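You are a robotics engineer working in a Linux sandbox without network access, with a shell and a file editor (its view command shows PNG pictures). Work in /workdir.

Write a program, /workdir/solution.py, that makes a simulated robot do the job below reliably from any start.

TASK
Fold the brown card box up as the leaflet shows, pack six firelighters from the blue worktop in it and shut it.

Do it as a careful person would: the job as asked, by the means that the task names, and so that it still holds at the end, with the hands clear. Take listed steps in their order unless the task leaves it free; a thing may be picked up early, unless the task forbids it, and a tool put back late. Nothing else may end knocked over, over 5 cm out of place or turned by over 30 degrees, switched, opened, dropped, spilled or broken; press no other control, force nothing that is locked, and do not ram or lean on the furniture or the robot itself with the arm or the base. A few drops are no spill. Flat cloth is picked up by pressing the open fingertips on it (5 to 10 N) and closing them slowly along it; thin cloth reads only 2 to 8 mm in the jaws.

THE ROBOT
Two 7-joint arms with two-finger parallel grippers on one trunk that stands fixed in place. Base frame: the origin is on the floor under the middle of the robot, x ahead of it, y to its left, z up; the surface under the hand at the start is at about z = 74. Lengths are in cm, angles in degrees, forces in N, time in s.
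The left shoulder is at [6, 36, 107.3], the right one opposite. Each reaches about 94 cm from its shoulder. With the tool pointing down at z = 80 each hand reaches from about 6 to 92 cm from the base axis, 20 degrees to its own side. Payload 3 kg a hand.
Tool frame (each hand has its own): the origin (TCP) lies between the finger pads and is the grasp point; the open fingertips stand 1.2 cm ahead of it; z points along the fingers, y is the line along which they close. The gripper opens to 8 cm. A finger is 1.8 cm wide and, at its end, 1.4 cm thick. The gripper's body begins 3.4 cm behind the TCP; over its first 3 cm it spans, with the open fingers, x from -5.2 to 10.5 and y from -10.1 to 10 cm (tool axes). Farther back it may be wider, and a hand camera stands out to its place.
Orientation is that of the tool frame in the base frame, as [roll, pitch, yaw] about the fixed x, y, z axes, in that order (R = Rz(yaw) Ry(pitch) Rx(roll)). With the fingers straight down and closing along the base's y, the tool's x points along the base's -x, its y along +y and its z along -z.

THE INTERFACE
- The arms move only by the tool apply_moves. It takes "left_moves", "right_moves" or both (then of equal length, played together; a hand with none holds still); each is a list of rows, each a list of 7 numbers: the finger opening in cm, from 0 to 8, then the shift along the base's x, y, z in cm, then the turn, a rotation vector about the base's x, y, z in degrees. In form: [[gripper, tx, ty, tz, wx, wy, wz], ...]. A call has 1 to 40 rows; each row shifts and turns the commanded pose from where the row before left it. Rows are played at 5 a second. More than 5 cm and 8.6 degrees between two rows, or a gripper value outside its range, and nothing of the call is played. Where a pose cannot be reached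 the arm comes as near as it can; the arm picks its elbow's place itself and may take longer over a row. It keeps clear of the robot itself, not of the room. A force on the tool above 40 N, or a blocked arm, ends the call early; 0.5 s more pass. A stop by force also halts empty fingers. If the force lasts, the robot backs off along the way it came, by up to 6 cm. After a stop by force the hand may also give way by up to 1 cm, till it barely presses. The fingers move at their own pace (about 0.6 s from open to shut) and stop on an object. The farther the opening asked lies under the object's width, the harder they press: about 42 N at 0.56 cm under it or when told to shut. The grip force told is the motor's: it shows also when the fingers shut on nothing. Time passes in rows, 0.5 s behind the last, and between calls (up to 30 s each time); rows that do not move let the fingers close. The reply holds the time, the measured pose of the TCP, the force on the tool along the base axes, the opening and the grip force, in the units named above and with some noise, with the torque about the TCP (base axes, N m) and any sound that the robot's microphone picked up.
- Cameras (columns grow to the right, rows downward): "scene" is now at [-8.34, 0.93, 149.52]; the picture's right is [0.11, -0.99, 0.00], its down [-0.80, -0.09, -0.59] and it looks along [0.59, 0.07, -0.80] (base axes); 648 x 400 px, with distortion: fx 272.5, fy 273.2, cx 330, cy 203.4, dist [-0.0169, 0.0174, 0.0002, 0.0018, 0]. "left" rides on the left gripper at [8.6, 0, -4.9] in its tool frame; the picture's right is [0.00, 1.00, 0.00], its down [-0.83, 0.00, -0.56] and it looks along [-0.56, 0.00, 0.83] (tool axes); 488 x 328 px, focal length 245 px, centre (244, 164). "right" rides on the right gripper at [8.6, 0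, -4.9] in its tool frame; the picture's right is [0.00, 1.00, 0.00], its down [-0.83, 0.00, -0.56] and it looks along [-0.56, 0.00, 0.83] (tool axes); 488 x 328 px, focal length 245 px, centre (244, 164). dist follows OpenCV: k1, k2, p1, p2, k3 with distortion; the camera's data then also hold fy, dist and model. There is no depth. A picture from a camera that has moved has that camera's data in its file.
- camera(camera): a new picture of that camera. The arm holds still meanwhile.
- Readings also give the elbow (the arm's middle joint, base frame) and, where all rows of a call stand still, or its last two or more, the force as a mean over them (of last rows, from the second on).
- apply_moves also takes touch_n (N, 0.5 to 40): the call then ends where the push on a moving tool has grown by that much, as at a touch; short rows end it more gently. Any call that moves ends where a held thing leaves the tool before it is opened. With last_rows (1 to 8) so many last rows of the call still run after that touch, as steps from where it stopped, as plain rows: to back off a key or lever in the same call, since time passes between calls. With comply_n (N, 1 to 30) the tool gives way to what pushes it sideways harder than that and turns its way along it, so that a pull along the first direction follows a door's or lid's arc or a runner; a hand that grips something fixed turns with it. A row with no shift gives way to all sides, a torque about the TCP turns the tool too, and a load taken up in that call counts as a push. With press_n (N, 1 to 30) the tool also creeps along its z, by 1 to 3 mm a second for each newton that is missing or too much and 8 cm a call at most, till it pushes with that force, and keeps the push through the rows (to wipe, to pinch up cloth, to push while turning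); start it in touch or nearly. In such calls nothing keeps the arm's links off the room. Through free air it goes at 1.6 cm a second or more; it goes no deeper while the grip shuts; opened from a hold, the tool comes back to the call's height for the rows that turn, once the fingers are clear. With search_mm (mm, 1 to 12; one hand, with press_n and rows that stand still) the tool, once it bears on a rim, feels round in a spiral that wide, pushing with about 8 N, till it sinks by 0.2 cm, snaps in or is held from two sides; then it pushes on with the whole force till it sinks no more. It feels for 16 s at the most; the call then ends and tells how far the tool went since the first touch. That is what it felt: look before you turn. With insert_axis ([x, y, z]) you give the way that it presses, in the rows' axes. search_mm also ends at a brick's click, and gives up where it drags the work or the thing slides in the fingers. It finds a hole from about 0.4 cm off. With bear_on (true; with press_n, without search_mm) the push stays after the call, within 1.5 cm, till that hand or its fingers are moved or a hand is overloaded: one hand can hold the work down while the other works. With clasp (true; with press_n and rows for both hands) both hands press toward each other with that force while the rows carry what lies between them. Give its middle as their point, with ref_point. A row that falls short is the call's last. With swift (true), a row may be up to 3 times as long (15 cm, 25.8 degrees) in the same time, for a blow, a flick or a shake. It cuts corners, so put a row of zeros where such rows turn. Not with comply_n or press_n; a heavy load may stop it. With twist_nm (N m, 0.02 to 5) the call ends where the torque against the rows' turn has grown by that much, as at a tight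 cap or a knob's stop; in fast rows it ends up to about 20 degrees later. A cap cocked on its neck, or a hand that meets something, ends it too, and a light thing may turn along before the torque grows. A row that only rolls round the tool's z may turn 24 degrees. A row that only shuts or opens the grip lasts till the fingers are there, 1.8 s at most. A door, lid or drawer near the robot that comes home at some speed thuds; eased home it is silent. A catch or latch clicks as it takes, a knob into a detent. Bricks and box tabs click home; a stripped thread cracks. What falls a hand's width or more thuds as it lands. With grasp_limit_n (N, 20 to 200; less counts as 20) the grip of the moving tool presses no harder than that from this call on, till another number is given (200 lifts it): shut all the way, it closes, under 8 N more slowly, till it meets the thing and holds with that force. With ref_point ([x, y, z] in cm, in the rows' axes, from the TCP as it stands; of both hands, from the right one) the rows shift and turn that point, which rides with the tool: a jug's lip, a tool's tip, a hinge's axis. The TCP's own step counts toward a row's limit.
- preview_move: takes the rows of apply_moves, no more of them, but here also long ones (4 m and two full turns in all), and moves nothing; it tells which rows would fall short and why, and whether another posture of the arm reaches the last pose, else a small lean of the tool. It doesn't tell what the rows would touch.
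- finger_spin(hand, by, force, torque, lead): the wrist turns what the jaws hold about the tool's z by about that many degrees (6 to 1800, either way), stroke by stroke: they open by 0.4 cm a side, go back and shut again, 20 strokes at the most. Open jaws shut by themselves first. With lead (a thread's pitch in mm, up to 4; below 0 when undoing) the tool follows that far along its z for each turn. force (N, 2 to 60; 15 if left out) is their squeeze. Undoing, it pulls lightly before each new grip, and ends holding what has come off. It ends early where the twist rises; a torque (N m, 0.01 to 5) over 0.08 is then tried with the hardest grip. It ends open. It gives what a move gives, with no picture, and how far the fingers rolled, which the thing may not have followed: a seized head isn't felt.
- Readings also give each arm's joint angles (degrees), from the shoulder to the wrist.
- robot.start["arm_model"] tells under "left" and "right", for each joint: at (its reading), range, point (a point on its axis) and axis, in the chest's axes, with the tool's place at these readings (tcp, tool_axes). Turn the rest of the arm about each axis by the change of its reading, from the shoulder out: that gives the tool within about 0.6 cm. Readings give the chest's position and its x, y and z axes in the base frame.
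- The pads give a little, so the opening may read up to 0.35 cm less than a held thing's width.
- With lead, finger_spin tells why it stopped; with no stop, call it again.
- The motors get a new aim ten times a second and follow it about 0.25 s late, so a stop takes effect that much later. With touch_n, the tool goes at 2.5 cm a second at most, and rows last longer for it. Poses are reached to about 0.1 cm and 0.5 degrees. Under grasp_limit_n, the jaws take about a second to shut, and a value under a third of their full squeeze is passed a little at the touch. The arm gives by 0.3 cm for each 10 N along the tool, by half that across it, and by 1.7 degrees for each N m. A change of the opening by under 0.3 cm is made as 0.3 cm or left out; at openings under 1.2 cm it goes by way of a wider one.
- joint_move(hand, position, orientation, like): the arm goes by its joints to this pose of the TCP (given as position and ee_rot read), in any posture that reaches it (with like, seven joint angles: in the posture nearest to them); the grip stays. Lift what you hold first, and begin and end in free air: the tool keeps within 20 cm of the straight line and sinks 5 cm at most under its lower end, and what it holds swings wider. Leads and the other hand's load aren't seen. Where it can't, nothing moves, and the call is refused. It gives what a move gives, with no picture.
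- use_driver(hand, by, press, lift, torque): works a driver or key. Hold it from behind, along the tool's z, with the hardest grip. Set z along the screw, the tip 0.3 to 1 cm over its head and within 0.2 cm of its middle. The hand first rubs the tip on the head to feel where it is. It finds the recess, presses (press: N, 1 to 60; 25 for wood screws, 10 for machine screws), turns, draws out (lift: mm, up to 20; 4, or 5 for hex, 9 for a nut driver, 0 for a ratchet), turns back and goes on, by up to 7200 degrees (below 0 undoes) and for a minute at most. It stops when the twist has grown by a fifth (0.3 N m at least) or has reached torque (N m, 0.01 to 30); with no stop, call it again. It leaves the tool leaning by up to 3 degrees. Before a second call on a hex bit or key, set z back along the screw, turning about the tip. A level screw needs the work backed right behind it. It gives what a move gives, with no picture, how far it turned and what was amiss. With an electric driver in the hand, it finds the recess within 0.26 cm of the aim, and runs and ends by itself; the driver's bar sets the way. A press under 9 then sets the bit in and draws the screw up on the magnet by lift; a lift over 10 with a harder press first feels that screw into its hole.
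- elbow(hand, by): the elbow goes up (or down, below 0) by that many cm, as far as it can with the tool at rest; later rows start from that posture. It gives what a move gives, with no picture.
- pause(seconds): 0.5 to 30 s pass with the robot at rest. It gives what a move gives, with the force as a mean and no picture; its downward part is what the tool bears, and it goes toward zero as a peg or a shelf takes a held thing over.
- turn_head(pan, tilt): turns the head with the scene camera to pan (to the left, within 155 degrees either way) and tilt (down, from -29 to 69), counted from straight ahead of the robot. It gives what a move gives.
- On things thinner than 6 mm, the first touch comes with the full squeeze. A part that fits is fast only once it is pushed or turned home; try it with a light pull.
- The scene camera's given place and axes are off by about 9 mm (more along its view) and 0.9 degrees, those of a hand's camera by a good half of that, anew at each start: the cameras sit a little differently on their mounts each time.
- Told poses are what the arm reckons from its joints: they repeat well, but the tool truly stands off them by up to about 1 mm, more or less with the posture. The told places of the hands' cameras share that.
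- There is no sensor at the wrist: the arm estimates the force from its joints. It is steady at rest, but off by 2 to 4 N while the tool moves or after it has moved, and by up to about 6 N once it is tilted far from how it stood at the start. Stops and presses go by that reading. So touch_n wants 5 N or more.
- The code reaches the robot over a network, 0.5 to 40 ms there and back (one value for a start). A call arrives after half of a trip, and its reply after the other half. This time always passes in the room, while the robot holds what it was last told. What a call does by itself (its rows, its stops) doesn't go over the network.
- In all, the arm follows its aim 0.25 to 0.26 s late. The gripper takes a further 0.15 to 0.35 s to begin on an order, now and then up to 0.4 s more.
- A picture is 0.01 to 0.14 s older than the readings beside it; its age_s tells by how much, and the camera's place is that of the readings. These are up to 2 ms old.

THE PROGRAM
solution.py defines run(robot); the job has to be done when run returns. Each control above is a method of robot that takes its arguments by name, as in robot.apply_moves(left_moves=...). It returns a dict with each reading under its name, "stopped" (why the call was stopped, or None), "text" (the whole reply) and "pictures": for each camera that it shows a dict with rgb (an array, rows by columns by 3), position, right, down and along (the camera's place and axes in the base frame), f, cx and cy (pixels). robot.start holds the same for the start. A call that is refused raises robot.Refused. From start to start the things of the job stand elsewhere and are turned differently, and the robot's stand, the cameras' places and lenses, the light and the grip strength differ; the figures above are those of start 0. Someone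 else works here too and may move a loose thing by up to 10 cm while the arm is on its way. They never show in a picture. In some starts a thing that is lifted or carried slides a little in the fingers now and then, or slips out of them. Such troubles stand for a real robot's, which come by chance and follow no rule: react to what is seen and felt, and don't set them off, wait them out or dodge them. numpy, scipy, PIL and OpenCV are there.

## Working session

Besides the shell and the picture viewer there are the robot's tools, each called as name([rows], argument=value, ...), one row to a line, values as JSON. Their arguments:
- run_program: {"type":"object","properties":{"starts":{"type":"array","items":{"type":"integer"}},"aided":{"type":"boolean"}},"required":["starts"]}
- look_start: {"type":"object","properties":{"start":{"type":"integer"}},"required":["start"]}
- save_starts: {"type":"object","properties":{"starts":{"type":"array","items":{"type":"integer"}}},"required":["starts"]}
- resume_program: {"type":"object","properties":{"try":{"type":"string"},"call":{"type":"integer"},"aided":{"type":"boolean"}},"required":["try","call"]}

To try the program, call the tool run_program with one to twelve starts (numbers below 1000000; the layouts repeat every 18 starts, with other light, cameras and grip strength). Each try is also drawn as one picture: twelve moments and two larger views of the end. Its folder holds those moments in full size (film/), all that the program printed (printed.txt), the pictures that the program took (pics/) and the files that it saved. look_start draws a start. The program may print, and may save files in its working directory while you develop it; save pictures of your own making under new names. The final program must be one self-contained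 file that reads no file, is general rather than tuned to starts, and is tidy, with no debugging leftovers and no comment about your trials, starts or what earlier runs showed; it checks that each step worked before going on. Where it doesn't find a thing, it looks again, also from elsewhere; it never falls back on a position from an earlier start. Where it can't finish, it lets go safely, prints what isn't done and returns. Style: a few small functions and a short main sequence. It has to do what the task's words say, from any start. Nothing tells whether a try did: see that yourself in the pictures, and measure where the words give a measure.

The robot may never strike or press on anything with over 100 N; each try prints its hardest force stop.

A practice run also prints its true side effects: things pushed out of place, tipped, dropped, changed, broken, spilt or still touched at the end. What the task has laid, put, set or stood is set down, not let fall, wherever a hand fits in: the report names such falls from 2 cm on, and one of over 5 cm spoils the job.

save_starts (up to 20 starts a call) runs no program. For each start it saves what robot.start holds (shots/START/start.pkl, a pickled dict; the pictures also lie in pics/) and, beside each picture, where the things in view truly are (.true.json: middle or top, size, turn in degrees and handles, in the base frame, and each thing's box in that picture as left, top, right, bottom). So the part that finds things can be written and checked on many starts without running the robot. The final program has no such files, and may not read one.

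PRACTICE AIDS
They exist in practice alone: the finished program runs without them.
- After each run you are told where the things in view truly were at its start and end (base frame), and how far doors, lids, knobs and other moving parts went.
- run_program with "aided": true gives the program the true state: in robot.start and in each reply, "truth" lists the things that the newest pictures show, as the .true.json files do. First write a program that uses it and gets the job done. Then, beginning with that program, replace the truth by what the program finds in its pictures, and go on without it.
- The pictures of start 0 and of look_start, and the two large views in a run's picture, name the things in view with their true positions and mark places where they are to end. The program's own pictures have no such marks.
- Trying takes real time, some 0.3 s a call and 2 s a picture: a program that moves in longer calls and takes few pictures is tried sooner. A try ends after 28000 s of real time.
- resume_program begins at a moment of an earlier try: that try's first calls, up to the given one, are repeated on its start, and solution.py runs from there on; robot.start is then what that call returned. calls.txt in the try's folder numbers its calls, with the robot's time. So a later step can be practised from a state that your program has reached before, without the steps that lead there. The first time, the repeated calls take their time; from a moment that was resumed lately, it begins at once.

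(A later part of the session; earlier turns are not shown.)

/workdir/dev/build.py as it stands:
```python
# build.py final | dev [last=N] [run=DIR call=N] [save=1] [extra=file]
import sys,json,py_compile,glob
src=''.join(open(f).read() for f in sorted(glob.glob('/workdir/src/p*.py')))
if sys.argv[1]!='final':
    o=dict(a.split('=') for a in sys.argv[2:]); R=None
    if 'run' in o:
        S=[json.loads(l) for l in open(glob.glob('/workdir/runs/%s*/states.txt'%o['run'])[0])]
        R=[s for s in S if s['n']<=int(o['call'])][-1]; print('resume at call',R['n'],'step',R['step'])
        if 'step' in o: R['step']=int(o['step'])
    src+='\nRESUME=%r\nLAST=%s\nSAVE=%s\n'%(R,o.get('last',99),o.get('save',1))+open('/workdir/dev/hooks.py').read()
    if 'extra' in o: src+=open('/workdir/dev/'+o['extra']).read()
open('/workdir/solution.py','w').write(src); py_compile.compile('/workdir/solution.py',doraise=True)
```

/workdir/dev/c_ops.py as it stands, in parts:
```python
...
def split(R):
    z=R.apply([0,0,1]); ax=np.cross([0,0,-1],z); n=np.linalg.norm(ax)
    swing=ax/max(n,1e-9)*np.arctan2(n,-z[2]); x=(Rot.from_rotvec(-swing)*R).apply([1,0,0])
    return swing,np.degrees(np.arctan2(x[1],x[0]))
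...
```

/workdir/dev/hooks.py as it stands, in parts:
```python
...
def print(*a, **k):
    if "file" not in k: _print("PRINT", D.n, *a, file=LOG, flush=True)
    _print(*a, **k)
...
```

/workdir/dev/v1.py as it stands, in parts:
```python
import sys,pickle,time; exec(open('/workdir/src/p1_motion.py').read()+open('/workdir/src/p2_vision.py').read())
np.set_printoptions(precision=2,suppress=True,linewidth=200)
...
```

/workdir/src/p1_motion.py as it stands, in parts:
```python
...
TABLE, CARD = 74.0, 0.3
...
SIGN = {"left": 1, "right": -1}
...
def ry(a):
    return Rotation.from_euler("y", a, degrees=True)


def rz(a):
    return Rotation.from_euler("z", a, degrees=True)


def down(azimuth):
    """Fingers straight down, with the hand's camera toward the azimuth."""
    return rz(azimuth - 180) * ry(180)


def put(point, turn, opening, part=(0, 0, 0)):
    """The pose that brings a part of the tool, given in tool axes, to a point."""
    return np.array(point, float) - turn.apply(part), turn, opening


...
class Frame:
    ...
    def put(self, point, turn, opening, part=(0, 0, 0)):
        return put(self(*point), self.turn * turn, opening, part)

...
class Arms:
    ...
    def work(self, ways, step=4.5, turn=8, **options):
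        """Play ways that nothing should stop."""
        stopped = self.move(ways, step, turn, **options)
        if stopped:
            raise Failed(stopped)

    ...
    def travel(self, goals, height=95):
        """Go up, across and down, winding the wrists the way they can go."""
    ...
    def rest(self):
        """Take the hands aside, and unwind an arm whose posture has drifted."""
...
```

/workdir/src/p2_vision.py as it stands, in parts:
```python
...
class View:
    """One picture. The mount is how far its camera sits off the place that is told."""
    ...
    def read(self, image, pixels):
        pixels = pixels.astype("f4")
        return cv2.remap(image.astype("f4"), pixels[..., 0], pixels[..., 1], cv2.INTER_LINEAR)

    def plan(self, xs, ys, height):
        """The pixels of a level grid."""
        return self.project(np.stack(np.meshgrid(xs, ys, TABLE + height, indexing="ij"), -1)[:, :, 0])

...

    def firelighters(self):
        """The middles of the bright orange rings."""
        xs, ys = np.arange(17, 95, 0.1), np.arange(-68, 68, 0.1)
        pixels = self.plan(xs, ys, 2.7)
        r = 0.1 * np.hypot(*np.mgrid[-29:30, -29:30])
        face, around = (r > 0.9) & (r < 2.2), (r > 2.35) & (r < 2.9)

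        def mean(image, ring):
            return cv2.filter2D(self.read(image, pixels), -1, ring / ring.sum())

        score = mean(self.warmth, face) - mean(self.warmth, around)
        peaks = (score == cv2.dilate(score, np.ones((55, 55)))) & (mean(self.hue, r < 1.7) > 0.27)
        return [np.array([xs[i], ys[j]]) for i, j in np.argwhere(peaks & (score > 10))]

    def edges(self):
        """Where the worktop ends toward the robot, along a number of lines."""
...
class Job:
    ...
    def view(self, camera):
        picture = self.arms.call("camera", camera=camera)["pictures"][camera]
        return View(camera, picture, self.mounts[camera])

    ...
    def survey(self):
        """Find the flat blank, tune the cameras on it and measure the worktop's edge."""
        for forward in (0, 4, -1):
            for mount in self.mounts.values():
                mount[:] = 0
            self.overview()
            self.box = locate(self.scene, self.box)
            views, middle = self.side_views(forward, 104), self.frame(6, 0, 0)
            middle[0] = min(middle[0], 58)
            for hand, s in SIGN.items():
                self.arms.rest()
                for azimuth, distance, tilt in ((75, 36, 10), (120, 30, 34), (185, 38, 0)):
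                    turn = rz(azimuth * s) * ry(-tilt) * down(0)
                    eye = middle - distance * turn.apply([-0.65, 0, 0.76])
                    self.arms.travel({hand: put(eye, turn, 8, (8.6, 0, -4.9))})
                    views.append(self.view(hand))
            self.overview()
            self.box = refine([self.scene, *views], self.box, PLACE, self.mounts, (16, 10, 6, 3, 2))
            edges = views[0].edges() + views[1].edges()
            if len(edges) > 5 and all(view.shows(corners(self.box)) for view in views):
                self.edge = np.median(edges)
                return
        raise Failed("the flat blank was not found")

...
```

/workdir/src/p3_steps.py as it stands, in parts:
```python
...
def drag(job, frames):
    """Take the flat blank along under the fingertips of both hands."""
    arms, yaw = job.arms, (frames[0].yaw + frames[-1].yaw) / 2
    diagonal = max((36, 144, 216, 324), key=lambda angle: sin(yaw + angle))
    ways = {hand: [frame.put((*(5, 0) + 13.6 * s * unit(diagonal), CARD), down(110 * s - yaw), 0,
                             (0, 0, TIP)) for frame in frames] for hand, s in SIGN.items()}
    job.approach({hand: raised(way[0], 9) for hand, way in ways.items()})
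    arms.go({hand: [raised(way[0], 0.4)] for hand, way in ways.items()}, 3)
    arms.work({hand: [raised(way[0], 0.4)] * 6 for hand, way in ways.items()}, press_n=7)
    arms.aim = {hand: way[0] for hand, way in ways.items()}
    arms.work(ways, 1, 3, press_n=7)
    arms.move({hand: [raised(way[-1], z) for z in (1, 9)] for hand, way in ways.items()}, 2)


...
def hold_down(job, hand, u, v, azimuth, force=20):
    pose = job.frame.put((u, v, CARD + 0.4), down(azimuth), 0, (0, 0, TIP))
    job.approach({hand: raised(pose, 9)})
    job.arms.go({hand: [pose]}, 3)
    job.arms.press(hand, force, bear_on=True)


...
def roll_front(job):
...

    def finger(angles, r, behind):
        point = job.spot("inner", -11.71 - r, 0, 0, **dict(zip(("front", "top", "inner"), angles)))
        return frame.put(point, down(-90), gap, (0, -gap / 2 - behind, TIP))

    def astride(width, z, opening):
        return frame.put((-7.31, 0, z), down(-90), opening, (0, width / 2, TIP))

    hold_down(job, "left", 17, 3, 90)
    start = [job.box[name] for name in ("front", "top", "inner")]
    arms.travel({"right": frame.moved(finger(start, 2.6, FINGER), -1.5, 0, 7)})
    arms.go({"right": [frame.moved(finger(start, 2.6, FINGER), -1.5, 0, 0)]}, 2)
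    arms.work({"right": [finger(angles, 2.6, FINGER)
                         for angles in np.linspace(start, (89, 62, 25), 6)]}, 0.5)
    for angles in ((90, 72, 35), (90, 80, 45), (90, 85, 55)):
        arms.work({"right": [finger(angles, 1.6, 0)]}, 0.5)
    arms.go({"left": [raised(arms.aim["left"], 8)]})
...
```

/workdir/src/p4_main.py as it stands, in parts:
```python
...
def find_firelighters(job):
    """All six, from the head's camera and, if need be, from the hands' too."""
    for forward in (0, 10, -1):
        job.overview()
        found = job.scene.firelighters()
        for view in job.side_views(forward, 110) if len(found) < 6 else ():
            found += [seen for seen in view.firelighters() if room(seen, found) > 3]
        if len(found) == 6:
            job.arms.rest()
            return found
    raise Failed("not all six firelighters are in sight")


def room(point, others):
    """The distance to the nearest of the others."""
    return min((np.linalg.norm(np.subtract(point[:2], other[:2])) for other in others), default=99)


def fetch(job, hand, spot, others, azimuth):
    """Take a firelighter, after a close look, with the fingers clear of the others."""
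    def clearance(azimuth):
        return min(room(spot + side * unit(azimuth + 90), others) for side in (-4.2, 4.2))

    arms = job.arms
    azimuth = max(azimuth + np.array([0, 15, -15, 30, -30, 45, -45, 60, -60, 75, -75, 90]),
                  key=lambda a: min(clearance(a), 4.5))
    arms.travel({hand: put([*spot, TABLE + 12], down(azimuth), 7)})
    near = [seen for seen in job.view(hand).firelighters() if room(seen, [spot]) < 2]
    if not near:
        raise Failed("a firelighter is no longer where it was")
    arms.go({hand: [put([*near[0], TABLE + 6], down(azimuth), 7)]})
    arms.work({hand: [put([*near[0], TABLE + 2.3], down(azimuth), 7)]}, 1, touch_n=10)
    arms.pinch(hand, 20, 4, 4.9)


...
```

```bash
cd /workdir; ls runs/061_start1/pics | head -50; tail -12 runs/061_start1/calls.txt | cut -c1-200; cat dev/show.py; cat dev/v4.py | head -30; sed -n '400,404p' runs/061_start3/calls.txt | cut -c1-300
```

```text
000_left.json
000_left.png
000_right.json
000_right.png
000_scene.json
000_scene.png
002_scene.json
002_scene.png
004_left.json
004_left.png
005_right.json
005_right.png
009_left.json
009_left.png
012_left.json
012_left.png
014_left.json
014_left.png
019_right.json
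019_right.png
022_right.json
022_right.png
024_right.json
024_right.png
028_scene.json
028_scene.png
030_scene.json
030_scene.png
032_scene.json
032_scene.png
034_scene.json
034_scene.png
20 31.2 s camera
21 34.7 s apply_moves
22 36.4 s joint_move
23 36.4 s camera
24 38.1 s apply_moves
25 38.1 s camera
26 39.4 s apply_moves
27 39.4 s camera
28 40.8 s apply_moves
29 40.8 s camera
30 43.2 s apply_moves
31 44.5 s apply_moves
import sys,cv2,numpy as np
# show.py out-scale files... : hand pictures turned upright, tiled
k=float(sys.argv[1]); ims=[cv2.imread(f) for f in sys.argv[2:]]
ims=[cv2.resize(i,(int(488*k),int(328*k)),interpolation=cv2.INTER_CUBIC) for i in ims]
n=1 if len(ims)==1 else 2 if len(ims)<=4 else 3
while len(ims)%n: ims.append(ims[0]*0)
cv2.imwrite('/workdir/pics/v.png',np.vstack([np.hstack(ims[i:i+n]) for i in range(0,len(ims),n)]))
exec(open('/workdir/dev/v1.py').read().split("if __name__")[0])
import json,glob,os
def shot(n):
    S=pickle.load(open(f'/workdir/shots/{n}/start.pkl','rb')); T=[]
    for c in ('scene','left','right'):
        for t in json.load(open(f'/workdir/shots/{n}/pics/000_{c}.true.json'))['things']:
            if 'centre' in t and not any(u['name']==t['name'] and u['centre']==t['centre'] for u in T): T.append(t)
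    t=[t for t in T if t['name']=='brown card box'][0]
    s={n:0. for n in PANELS if n!='base'}; s.update(x=t['centre'][0],y=t['centre'][1],yaw=t['yaw']+90)
    return S,s,np.array([t['centre'] for t in T if t['name']=='firelighter']),T
if __name__=='__main__':
  for n in sorted(map(int,os.listdir('/workdir/shots'))):
    S,s,D,T=shot(n); out=[]
    for c,p in S['pictures'].items():
        v=View(c,p,np.zeros(6)); m=cv2.erode(v.draw(corners(s)),np.ones((15,15)))>0
        card=np.median(v.hue[m]) if m.any() else np.nan
        hs=[]
        for d in D:
            x,y=v.project(d+[0,0,1.3]).astype(int)
            if 10<x<v.hue.shape[1]-10 and 10<y<v.hue.shape[0]-10: hs.append(np.percentile(v.hue[y-9:y+9,x-9:x+9],88))
        out.append('%s %.3f %s'%(c[0],card,np.array(hs).round(2)))
    print(n,len(D),' '.join(out))
400 777.8 s apply_moves
401 779.1 s apply_moves
402 783.2 s apply_moves
403 783.9 s apply_moves
404 784.8 s apply_moves
```

```bash
cd /workdir; cat > dev/lib.py <<'E'
import glob,json,sys,pickle
exec(''.join(open(f).read() for f in sorted(glob.glob('/workdir/src/p*.py'))))
np.set_printoptions(precision=2, suppress=True, linewidth=200)
def pic(path):
    p=json.load(open(path[:-4]+'.json')); p['rgb']=cv2.imread(path)[...,::-1].copy(); return p
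def mounts(run):
    return {k:np.array(v) for k,v in json.loads(open(f'/workdir/runs/{run}/states.txt').readline())['mounts'].items()}
def load(run,n):
    f=glob.glob(f'/workdir/runs/{run}/pics/{n:03d}_*.png')[0]; c=f.split('_')[-1][:-4]
    return View(c,pic(f),mounts(run)[c])
E
cat > dev/t1.py <<'E'
exec(open('/workdir/dev/lib.py').read())
for n in (30,32,34):
    v=load('061_start1',n); print(n,np.array(v.firelighters()))
E
python3 dev/t1.py; python3 dev/show.py 1.6 runs/061_start1/pics/030_scene.png
```

```text
30 [[ 32.2 -25.9]
 [ 37.1  34.9]
 [ 37.3  24.1]
 [ 45.1  28. ]
 [ 49.9 -28.3]
 [ 58.2 -30.2]
 [ 76.9 -22. ]]
32 [[ 32.2 -25.9]
 [ 37.1  34.9]
 [ 37.3  24.1]
 [ 45.1  28. ]
 [ 49.9 -28.3]
 [ 58.2 -30.2]
 [ 76.9 -22. ]
 [ 77.3 -18.3]
 [ 85.    1.9]]
34 [[ 32.2 -25.9]
 [ 37.1  34.9]
 [ 37.3  24.1]
 [ 45.1  28. ]
 [ 49.9 -28.3]
 [ 58.2 -30.2]
 [ 76.9 -22. ]
 [ 77.3 -18.3]
 [ 85.    1.9]]
```

View /workdir/pics/v.png

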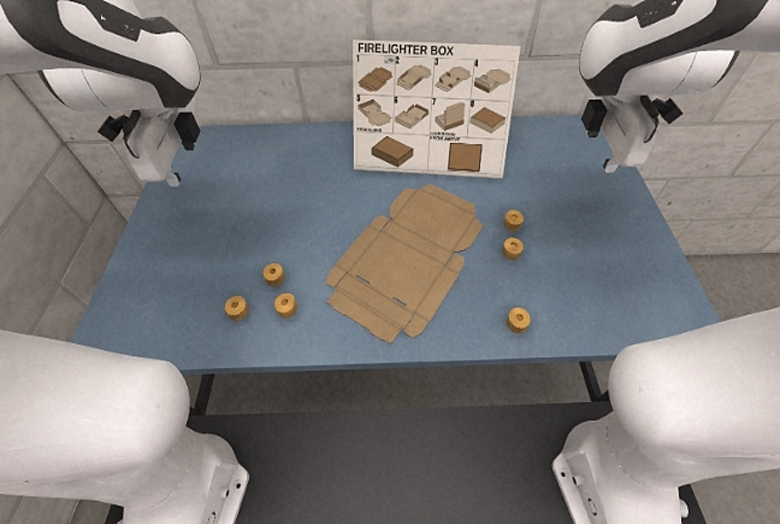

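```bash
cd /workdir; cat > dev/t2.py <<'E'
exec(open('/workdir/dev/lib.py').read())
def cand(self):
    xs, ys = np.arange(17, 95, 0.1), np.arange(-68, 68, 0.1)
    pixels = self.plan(xs, ys, 2.7)
    r = 0.1 * np.hypot(*np.mgrid[-29:30, -29:30])
    face, around = (r > 0.9) & (r < 2.2), (r > 2.35) & (r < 2.9)
    def mean(image, ring): return cv2.filter2D(self.read(image, pixels), -1, ring / ring.sum())
    w=mean(self.warmth, face); score = w - mean(self.warmth, around); h=mean(self.hue, r < 1.7)
    peaks = (score == cv2.dilate(score, np.ones((55, 55)))) & (h > 0.25)
    return [(xs[i], ys[j], score[i,j], h[i,j], w[i,j]) for i, j in np.argwhere(peaks & (score > 5))]
for n in range(36):
    S=pickle.load(open(f'/workdir/shots/{n}/start.pkl','rb')); T=[]
    for c in ('scene','left','right'):
        T+=json.load(open(f'/workdir/shots/{n}/pics/000_{c}.true.json'))['things']
    D=np.unique(np.array([t['centre'] for t in T if t['name']=='firelighter']),axis=0)
    v=View('scene',S['pictures']['scene'],np.zeros(6)); e=np.median(v.edges())
    C=np.array(cand(v)); ok=np.array([room(c,D)<3 for c in C])
    f=C[~ok]
    print(n,'edge %.0f'%e,'dx %.0f..%.0f |y|max %.0f'%(D[:,0].min()-e,D[:,0].max()-e,abs(D[:,1]).max()),ok.sum(),C[ok][:,2:].min(0),'| false',len(f),(f[:,0].min()-e).round() if len(f) else '',f[:,2:].max(0) if len(f) else '')
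E
python3 dev/t2.py
```

```text
0 edge 24 dx 16..31 |y|max 34 6 [ 53.     0.32 102.23] | false 6 58.0 [ 9.15  0.28 88.67]
1 edge 22 dx 10..36 |y|max 35 6 [ 65.58   0.33 110.24] | false 7 53.0 [10.58  0.27 90.1 ]
2 edge 38 dx 14..39 |y|max 31 5 [37.54  0.33 65.12] | false 4 37.0 [49.63  0.32 86.27]
3 edge 29 dx 10..39 |y|max 34 6 [50.95  0.31 99.08] | false 4 57.0 [10.83  0.27 81.03]
4 edge 29 dx 13..37 |y|max 43 3 [48.22  0.31 92.92] | false 9 12.0 [ 73.04   0.32 111.39]
5 edge 30 dx 12..34 |y|max 40 6 [44.07  0.29 82.56] | false 3 59.0 [ 9.14  0.27 72.87]
6 edge 32 dx 13..44 |y|max 31 3 [52.9   0.32 86.82] | false 4 28.0 [ 56.77   0.31 104.45]
7 edge 30 dx 8..36 |y|max 33 6 [44.43  0.33 82.3 ] | false 4 53.0 [ 8.33  0.28 72.58]
8 edge 26 dx 12..30 |y|max 41 6 [44.94  0.32 88.25] | false 4 60.0 [ 6.1   0.27 71.4 ]
9 edge 25 dx 9..28 |y|max 40 6 [53.7   0.33 90.21] | false 6 56.0 [ 8.22  0.27 76.16]
10 edge 29 dx 8..38 |y|max 29 6 [37.41  0.31 68.07] | false 3 58.0 [ 5.46  0.26 64.07]
11 edge 34 dx 18..32 |y|max 40 6 [35.81  0.31 69.26] | false 3 54.0 [ 6.54  0.27 72.47]
12 edge 33 dx 11..44 |y|max 36 6 [ 68.26   0.32 116.97] | false 5 57.0 [ 9.72  0.27 94.17]
13 edge 26 dx 8..35 |y|max 28 6 [46.83  0.33 89.67] | false 5 58.0 [ 8.16  0.27 74.93]
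14 edge 28 dx 10..33 |y|max 41 6 [41.19  0.31 73.77] | false 5 56.0 [ 6.54  0.27 70.22]
15 edge 25 dx 8..33 |y|max 35 6 [45.96  0.33 79.46] | false 6 56.0 [ 7.64  0.27 73.63]
16 edge 29 dx 8..32 |y|max 39 6 [52.47  0.32 93.84] | false 6 53.0 [ 8.61  0.27 80.69]
17 edge 30 dx 8..38 |y|max 35 6 [53.81  0.32 94.16] | false 6 52.0 [ 8.77  0.27 83.97]
18 edge 25 dx 15..30 |y|max 34 6 [ 64.11   0.32 108.81] | false 6 56.0 [ 9.79  0.27 93.71]
19 edge 26 dx 7..33 |y|max 35 6 [ 57.16   0.32 103.78] | false 2 60.0 [ 7.6   0.26 84.71]
20 edge 40 dx 12..37 |y|max 31 6 [50.93  0.27 94.13] | false 0  
21 edge 28 dx 10..39 |y|max 34 6 [45.43  0.31 85.74] | false 2 59.0 [ 6.6   0.26 67.  ]
22 edge 30 dx 11..35 |y|max 43 6 [37.05  0.31 73.95] | false 4 52.0 [ 5.7   0.27 64.39]
23 edge 29 dx 13..35 |y|max 40 6 [ 53.45   0.32 102.46] | false 6 55.0 [10.13  0.28 91.09]
24 edge 35 dx 9..40 |y|max 31 6 [46.23  0.31 89.34] | false 3 55.0 [ 8.84  0.27 89.71]
25 edge 31 dx 6..35 |y|max 33 2 [ 74.55   0.33 128.63] | false 10 9.0 [ 74.     0.33 131.3 ]
26 edge 23 dx 14..33 |y|max 41 6 [32.13  0.33 57.84] | false 1 57.0 [ 6.12  0.27 63.25]
27 edge 23 dx 12..31 |y|max 40 6 [48.95  0.33 83.74] | false 4 57.0 [ 7.38  0.27 69.05]
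28 edge 29 dx 8..38 |y|max 29 6 [47.01  0.31 91.48] | false 6 58.0 [ 8.45  0.27 86.66]
29 edge 35 dx 17..32 |y|max 40 6 [35.91  0.32 70.38] | false 2 54.0 [ 6.3   0.27 68.12]
30 edge 34 dx 10..43 |y|max 36 6 [ 51.03   0.31 101.29] | false 3 59.0 [11.78  0.27 84.9 ]
31 edge 22 dx 12..39 |y|max 28 4 [ 76.05   0.33 121.05] | false 9 21.0 [ 73.56   0.33 115.91]
32 edge 30 dx 9..32 |y|max 41 6 [ 51.71   0.31 101.49] | false 5 57.0 [10.11  0.27 88.7 ]
33 edge 25 dx 8..33 |y|max 35 6 [ 77.92   0.32 126.15] | false 6 54.0 [ 9.78  0.27 99.06]
34 edge 28 dx 9..33 |y|max 39 6 [48.71  0.32 85.8 ] | false 5 52.0 [10.38  0.27 95.2 ]
35 edge 31 dx 6..36 |y|max 35 4 [36.95  0.32 70.11] | false 7 23.0 [50.16  0.32 95.57]
```

```bash
cd /workdir; cat > dev/t1.py <<'E'
exec(open('/workdir/dev/lib.py').read())
for run in ('061_start1','061_start3','061_start2','061_start6'):
  for n in (2,4,5):
    try: v=load(run,n)
    except Exception as e: print(e); continue
    print(run,n,v.camera,np.array(v.edges()).round(1))
E
python3 dev/t1.py; python3 dev/show.py 1.2 runs/061_start1/pics/004_left.png runs/061_start1/pics/005_right.png; grep -n "edge" dev/e2[0-9].py dev/e3*.py | grep -o "edge=[0-9.]*" | sort | uniq -c
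```

```text
061_start1 2 scene [24.2 23.9 24.  24.1 24.2 24.  23.9 24.  23.8 24.  24.1]
061_start1 4 left [25.3 25.4 25.3 25.3 25.3 25.4 25.3]
061_start1 5 right [25.4 25.4 25.1 25.1 25.1 25.2]
list index out of range
list index out of range
061_start3 5 scene [29.4 29.1 29.1 29.2 29.2 33.6 28.5 28.5 28.5 28.5 28.6 28.6 28.6 28.6]
061_start2 2 scene [38.3 38.3 38.3 38.3 38.3 38.6 38.2 38.5 38.2 38.2 38.5 38.5 38.5 38.5 38.4 38.4 38.4 38.4 38.4 38.4 38.4 38.3 38.6 38.3 38.5 38.3 38.3 38.2 38.5 38.5 38.5]
061_start2 4 left [40.2 40.2 40.3 40.2 40.2 40.3 40.3 40.2 40.3 40.1 40.2 40.3 40.2 40.1 40.1 40.2 40.2 40.2 40.2 40.4]
061_start2 5 right [40.  40.  40.  40.  40.  39.9 39.9 40.2 40.2 40.1 40.1 40.1 40.1 40.2 40.2 40.2 40.1 40.3 40.3 40.3 40.3]
list index out of range
list index out of range
061_start6 5 scene [33.9 33.8 33.8 33.8 33.7 33.7 33.7 41.5 33.3 33.2 33.2 33.2 33.1 33.1 33.  33.  33.  33.3 33.3 33.2]
     13 edge=22.6
```

View /workdir/pics/v.png

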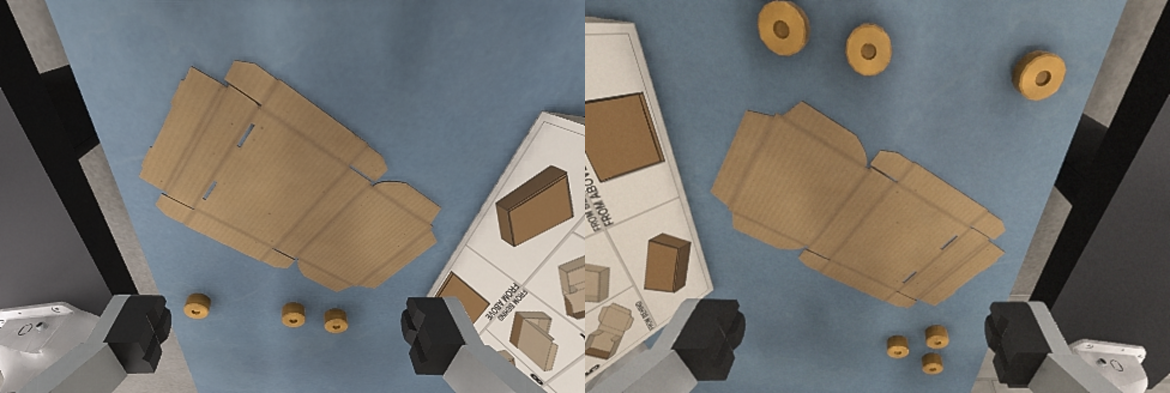

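```bash
cd /workdir; sed -n '87,89p;199,237p' dev/c_ops.py; echo ---; cat dev/e30.py | head -40; echo ---; cat dev/e31.py; echo ---; cat dev/e33.py
```

```text
def hold(b,h,B,u,v,az,press=0.5):
    H=lambda z:put(B(u,v,CARD+z),hand(az),[0,0,TIP],0)
    hover(b,**{h:H(9)}); b.go(**{h:[H(1)]}); b.go(step=.3,**{h:[H(-press)]})
def peek(b,h='right',u=-4):
    B=box(b); hover(b,**{h:(B(u,0,22)+[-2,0,0],ry(25)*DOWN,8)}); b.cam(h); rest(b,h); log({k:round(v) for k,v in b.live.items()})
def until(b,n=6,**kw):
    for i in range(n):
        if not b.move(**kw): return
def bear(b,h,N,n=5):
    b.move(opt=dict(press_n=6),**{h:[(*b.cmd[h],b.g[h])]*6}); b.cmd[h]=b.pose(h)
    for i in range(3):
        if not b.move(opt=dict(press_n=N,bear_on=True),**{h:[(*b.cmd[h],b.g[h])]*n}): return
def joints(a,b_,c):
    d=lambda t:np.array([-cos(t),sin(t)])
    pb=np.array([-7.16,0.15])+3.9*d(a); return pb,pb+0.65*d(a+b_),d(a+b_+c)

def lidpt(w,l,s,d=0):
    "point s along the lid and d toward its inner side, in (u,z)"
    e=lambda t:np.array([cos(t),sin(t)])
    return np.array([7.17,0.15])+3.88*e(w)+s*e(w+l)+d*e(w+l+90)
def pusher(B,w,l,s,lean,off=0,az=180):
    R=B.R*ry(lean)*hand(az); q=lidpt(w,l,s,-0.15-off); up=0.88 if az==180 else -0.88
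    if w+l<90-lean: q=lidpt(w,l,13.34,-0.15-off); return put(B(q[0],0,q[1]),R,[up,0,TIP-13.34+s],0)
    return put(B(q[0],0,q[1]),R,[up if w+l<180-lean else -up,0,TIP],0)
def back_up(b,h='right'):
    B=box(b); o=OTHER[h]; v=8.7*SIGN[o]
    H=lambda z:put(B(-4.6,0,CARD+z),hand(B.yaw+180),[0,0,TIP],0)
    hover(b,**{o:H(9)}); b.go(step=3,**{o:[H(0.4)]}); bear(b,o,15,5); log(' hold',st(b,o,B))
    def G(w,d,g):
        q=lidpt(w,0,10,d); return B(q[0],v,q[1]),B.R*ry(-w*0.55)*hand(0),g
    hover(b,**{h:G(0,9,4)}); b.go(step=2,**{h:[G(0,2.2,4)]}); b.grip(h,0,grasp_limit_n=20); log(' clamp',st(b,h,B))
    b.move(step=1,turn=4,**{h:[G(w,2.2,0) for w in range(5,41,5)]}); log(' lifted',st(b,h,B))
    b.take(b.robot.pause(seconds=4))
    b.move(step=1,turn=4,**{h:[G(w,2.2,0) for w in (35,30,25,22)]}); log(' back',st(b,h,B)); b.grip(h,3); b.go(**{h:[G(22,8,3)]}); log(' off',st(b,h,B))
    p,R,g=pusher(B,12,0,11.8,50)
    hover(b,**{h:(p+B.R.apply([6,0,10]),R,0)}); b.go(step=2,**{h:[(p+B.R.apply([4,0,0]),R,0),(p,R,0)]})
    for ws in ((18,24,30,36,42),(50,56,62,68),(74,80,86,92)):
        b.move(step=1,**{h:[pusher(B,w,0,11.8,50) for w in ws]}); log('  push',ws[-1],st(b,h,B))
    b.take(b.robot.pause(seconds=7))
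    b.move(step=1.5,**{h:[pusher(B,w,0,11.8,50) for w in (80,70,60,50,42)]}); log(' off',st(b,h,B))
    b.shift(h,B.R.apply([6,0,3]),step=3)
    rest(b,*HANDS); b.cam('scene')
---
def lid_over(b,wing):
    B=box(b)
    H=lambda z:put(B(-1,0,CARD+z),hand(90),[0,0,TIP],0)
    hover(b,left=H(9)); b.go(step=3,left=[H(0.4)]); bear(b,'left',20,8)
    for name,th in (('left lid wing',wing),('right lid wing',wing)):
        k=Crease(box(b),name,'right')
        crease_over(b,'right',k,66,th,2.3)
    rest(b,*HANDS); b.cam('scene')
def flappt(w,l,f,r):
    e=lambda t:np.array([cos(t),sin(t)])
    return lidpt(w,l,13.34)+r*e(w+l+f)+0.15*e(w+l+f-90)
def shut(b,h='right',s=11.8):
    B=box(b); o=OTHER[h]
    H=lambda z,du=0:put(B(-7.35+du,0,3.3+z),B.R*ry(-45)*hand(180),[-0.88,0,TIP],0)
    hover(b,**{o:H(8,-2)}); b.go(step=3,**{o:[H(0,-2),H(0)]})
    P=lambda w,l,off=0:pusher(B,w,l,s,50,off,az=0)
    p,R,g=P(42,0,3); hover(b,**{h:(p+B.R.apply([6,0,10]),R,0)}); b.go(step=2,**{h:[(p+B.R.apply([4,0,2]),R,0),P(42,0,3),P(42,0)]})
    b.move(step=1,**{h:[P(w,0) for w in range(48,89,8)]}); log('  push',st(b,h,B))
    for l in (20,35,48):
        b.move(step=0.7,turn=4,**{h:[P(87,t) for t in (l-10,l-5,l)]}); log('  lid',l,st(b,h,B))
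    b.move(**{o:[H(0,-6)]})
    b.move(step=0.7,turn=4,**{h:[P(87,t) for t in (55,63)]}); log('  lid',st(b,h,B))
    def T(l,f,lean,off=0,w=87,r=2.2):
        q=flappt(w,l,f,r); return put(B(q[0],0,q[1]),B.R*ry(-lean)*hand(180),[-0.88,0,TIP+off],0)
    b.move(step=2,**{o:[H(8,-6),T(62,68,30,3)]}); b.move(step=0.5,**{o:[T(63,68,30),T(66,68,30)]}); log('  take',st(b,o,B))
    K=lambda z,du:put(B(7.5+du,0,3.0+z),B.R*ry(25)*hand(0),[-0.88,0,TIP],0)
    p,R,g=P(87,63,2)
    b.move(step=1.5,**{h:[(p,R,0),K(6,2),K(0,2)]}); log('  away',st(b,o,B))
    b.move(step=0.5,**{h:[K(0,0)]}); log('  stop',st(b,h,B))
    for l,f,lean in ((67,78,25),(68,88,20),(70,98,15),(73,104,15),(77,103,15),(80,101,15),(81.5,100,15)):
        b.move(step=0.25,turn=3,**{o:[T(l,f,lean)]}); log('  tuck',l,f,st(b,o,B),B.R.inv().apply(b.force(h)).round())
    b.shift(o,B.R.apply([-2,0,0.3]),step=0.25); log('  let',st(b,o,B))
    D=lambda z:put(B(-4.6,0,z),B.R*ry(-5)*hand(180),[0,0,TIP],0)
    b.shift(o,[0,0,6],step=2); b.move(step=2,**{o:[D(10),D(7)]}); log('  over',st(b,o,B))
    b.move(step=0.3,**{o:[D(3.9)]}); log('  down',st(b,o,B))
    b.take(b.robot.pause(seconds=8)); b.move(step=0.5,**{h:[K(0,3)]}); log('  free',st(b,o,B))
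    b.shift(o,[0,0,1],step=0.3); log('  off',st(b,o,B)); b.shift(o,[0,0,12],step=2); log('  off',st(b,o,B))
def run(robot):
    b=Bot(robot); b.edge=22.6; b.cam('scene'); b.handle=((0,9.15),90); b.mute=['front','inner','top','side']
    place(b,np.array([b.edge+22,0]),-90)
---
def lid_over(b,wing):
    B=box(b)
    H=lambda z:put(B(-1,0,CARD+z),hand(90),[0,0,TIP],0)
    hover(b,left=H(9)); b.go(step=3,left=[H(0.4)]); bear(b,'left',20,8)
    for name,th in (('left lid wing',wing),('right lid wing',wing)):
        k=Crease(box(b),name,'right')
        crease_over(b,'right',k,66,th,2.3)
    rest(b,*HANDS); b.cam('scene')
def flappt(w,l,f,r):
    e=lambda t:np.array([cos(t),sin(t)])
    return lidpt(w,l,13.34)+r*e(w+l+f)+0.15*e(w+l+f-90)
def shut(b,h='right',s=11.8):
    B=box(b); o=OTHER[h]
    F=lambda q,lean,off=0:put(B(q[0],0,q[1]),B.R*ry(-lean)*hand(0),[0.88,0,TIP+off],0)
    hover(b,**{o:F((-10,11),52)}); b.go(step=3,**{o:[F((-10,3.3),52),F((-7.35,3.3),52)]})
    P=lambda w,l,off=0:pusher(B,w,l,s,50,off,az=0)
    p,R,g=P(42,0,3); hover(b,**{h:(p+B.R.apply([6,0,10]),R,0)}); b.go(step=2,**{h:[(p+B.R.apply([4,0,2]),R,0),P(42,0,3),P(42,0)]})
    b.move(step=1,**{h:[P(w,0) for w in range(48,89,8)]}); log('  push',st(b,h,B))
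    for w,l in ((86,20),(85,35),(84,48),(85,58),(86,67)):
        b.move(step=0.7,turn=4,**{h:[P(w,t) for t in (l-8,l-4,l)]}); log('  lid',l,st(b,h,B))
    T=lambda l,f,lean,off=0:F(flappt(90,l,f,1.8),lean,off)
    b.move(step=2,**{o:[F((-10,3.3),52),T(63,68,52,3)]}); log('  up',st(b,o,B))
    b.move(step=0.5,**{o:[T(63,68,52),T(65,76,52)]}); log('  take',st(b,o,B))
    K=lambda z,du:put(B(7.4+du,0,3.0+z),B.R*ry(30)*hand(0),[-0.88,0,TIP],0)
    b.move(step=1.5,**{h:[P(86,67,2),K(6,2),K(0,2)]}); log('  away',st(b,o,B))
    b.move(step=0.5,**{h:[K(0,0)]}); log('  stop',st(b,h,B))
    for l,f,lean in ((67,80,40),(68,88,30),(70,98,22),(73,104,15),(77,103,12),(80,101,12),(82.5,100,12)):
        b.move(step=0.25,turn=3,**{o:[T(l,f,lean)]}); log('  tuck',l,f,st(b,o,B),B.R.inv().apply(b.force(h)).round())
    b.shift(o,B.R.apply([-2,0,0.3]),step=0.25); log('  let',st(b,o,B))
    D=lambda z:F((-3.8,z),12)
    b.shift(o,[0,0,6],step=2); b.move(step=2,**{o:[D(10),D(7)]}); log('  over',st(b,o,B))
    b.move(step=0.3,**{o:[D(4.1)]}); log('  down',st(b,o,B))
    b.take(b.robot.pause(seconds=8)); b.move(step=0.5,**{h:[K(0,3)]}); log('  free',st(b,o,B))
    b.shift(o,[0,0,1],step=0.3); log('  off',st(b,o,B)); b.shift(o,[0,0,12],step=2); log('  off',st(b,o,B))
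def run(robot):
    b=Bot(robot); b.edge=22.6; b.clear=96; b.cam('scene'); b.handle=((0,9.15),90); b.mute=['front','inner','top','side']
    rest(b,*HANDS); b.cam('scene')
    pack(b); shut(b); rest(b,*HANDS); b.cam('scene'); log(st(b,'left'))
    b.take(b.robot.pause(seconds=30)); b.cam('scene'); log(st(b,'left'))
    B=box(b); b.go(right=[(B(20,0,16),B.R*ry(10)*hand(0),8)]); b.cam('right'); log(b.live)
---
def flappt(w,l,f,r):
    e=lambda t:np.array([cos(t),sin(t)])
    return lidpt(w,l,13.34)+r*e(w+l+f)+0.15*e(w+l+f-90)
def run(robot):
    b=Bot(robot); b.edge=22.6; b.clear=96; b.mute=['front','inner','top','side','wing']; h,o='right','left'
    B=Frame([44.58,6.08,74],rz(269.4)); B.yaw=269.4
    F=lambda q,lean,off=0:put(B(q[0],0,q[1]),B.R*ry(-lean)*hand(0),[0.88,0,TIP+off],0)
    T=lambda l,f,lean,r=2.0:F(flappt(90,l,f,r),lean)
    g=6.0
    V=lambda l,du=0,dz=0:put(B(7.35+du,0,3+dz),B.R*ry(101-l)*hand(90),[0,g/2,TIP],g)
    log(B.local(V(64)[0]))
    b.move(step=2,**{h:[(b.pose(h)[0]+B.R.apply([8,0,6]),b.pose(h)[1]),V(62,6,6),V(62,1.5,1)]}); log('  near',st(b,o,B))
    b.move(step=0.4,**{h:[V(62,0.7,0),V(64)]}); log('  V',st(b,h,B))
    for l,f,lean in ((67,82,48),(70,92,45),(73,102,42),(76,103,40),(79,102,38),(82,101,36)):
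        b.move(step=0.25,turn=2,**{o:[T(l,f,lean,min(2,2-(l-76)*0.17))],h:[V(l)]}); log('  tuck',l,f,st(b,o,B),B.R.inv().apply(b.force(h)).round())
    b.cam('scene')
    b.shift(o,B.R.apply([-2,0,0.6]),step=0.25); log('  let',st(b,o,B))
    b.shift(o,B.R.apply([-8,0,6]),step=3)
    for l in (86,90,93):
        b.move(step=0.25,turn=2,**{h:[V(l)]}); log('  down',l,st(b,h,B))
    b.take(b.robot.pause(seconds=8))
    b.move(step=0.3,**{h:[V(93,0.6,1)]}); log('  off',st(b,h,B)); b.shift(h,[0,0,12],step=2); log('  off',st(b,o,B))
    rest(b,*HANDS); b.cam('scene'); b.mute=[]; log(st(b,'left'))
    for i in range(3): b.take(b.robot.pause(seconds=30)); b.cam('scene'); log(b.live)
    B=box(b); hover(b,right=(B(20,0,16),B.R*ry(10)*hand(0),8)); b.cam('right'); log(b.live)
```

```bash
cd /workdir; python3 - <<'E'
import re
def sub(f,a,b):
    s=open(f).read(); assert s.count(a)==1,(f,a,s.count(a)); open(f,'w').write(s.replace(a,b))
V='src/p2_vision.py'; S='src/p3_steps.py'; M='src/p4_main.py'
sub(V,'''            middle[0] = min(middle[0], 58)
            for hand, s in SIGN.items():
                self.arms.rest()
                for azimuth, distance, tilt in ((75, 36, 10), (120, 30, 34), (185, 38, 0)):
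                    turn = rz(azimuth * s) * ry(-tilt) * down(0)
                    eye = middle - distance * turn.apply([-0.65, 0, 0.76])
                    self.arms.travel({hand: put(eye, turn, 8, (8.6, 0, -4.9))})
                    views.append(self.view(hand))
''','''            for hand, s in SIGN.items():
                self.arms.rest()
                for azimuth, distance, tilt, shift in ((75, 36, 10, 2), (100, 36, 0, -14),
                                                       (120, 30, 34, -3), (185, 38, 0, 3)):
                    turn = rz(azimuth * s) * ry(-tilt) * down(0)
                    target = (np.clip(middle[0], 52, 56) + shift, s * max(s * middle[1], 0), TABLE)
                    eye = target - distance * turn.apply([-0.65, 0, 0.76])
                    self.arms.travel({hand: put(eye, turn, 8, (8.6, 0, -4.9))})
                    views.append(self.view(hand))
''')
sub(V,'''    def firelighters(self):
        """The middles of the bright orange rings."""
        xs, ys = np.arange(17, 95, 0.1), np.arange(-68, 68, 0.1)''','''    def firelighters(self, edge):
        """The middles of the bright orange rings between the worktop's edge and the leaflet."""
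        xs, ys = np.arange(edge - 3, edge + 52, 0.1), np.arange(-68, 68, 0.1)''')
sub(V,'''        return [np.array([xs[i], ys[j]]) for i, j in np.argwhere(peaks & (score > 10))]''',
'''        return [np.array([xs[i], ys[j]]) for i, j in np.argwhere(peaks & (score > 13))
                if xs[i] < edge + 49]''')
sub(M,'job.scene.firelighters()','job.scene.firelighters(job.edge)')
sub(M,'view.firelighters() if','view.firelighters(job.edge) if')
sub(M,'job.view(hand).firelighters() if','job.view(hand).firelighters(job.edge) if')
sub(S,'arms.work(ways, 1, 3, press_n=7)','arms.work(ways, 0.5, 1.5, press_n=7)')
sub(S,'hold_down(job, "left", 17, 3, 90)','hold_down(job, "left", 19, 4, 0)')
E
python3 dev/build.py dev save=0
```

```text
(no output)
```

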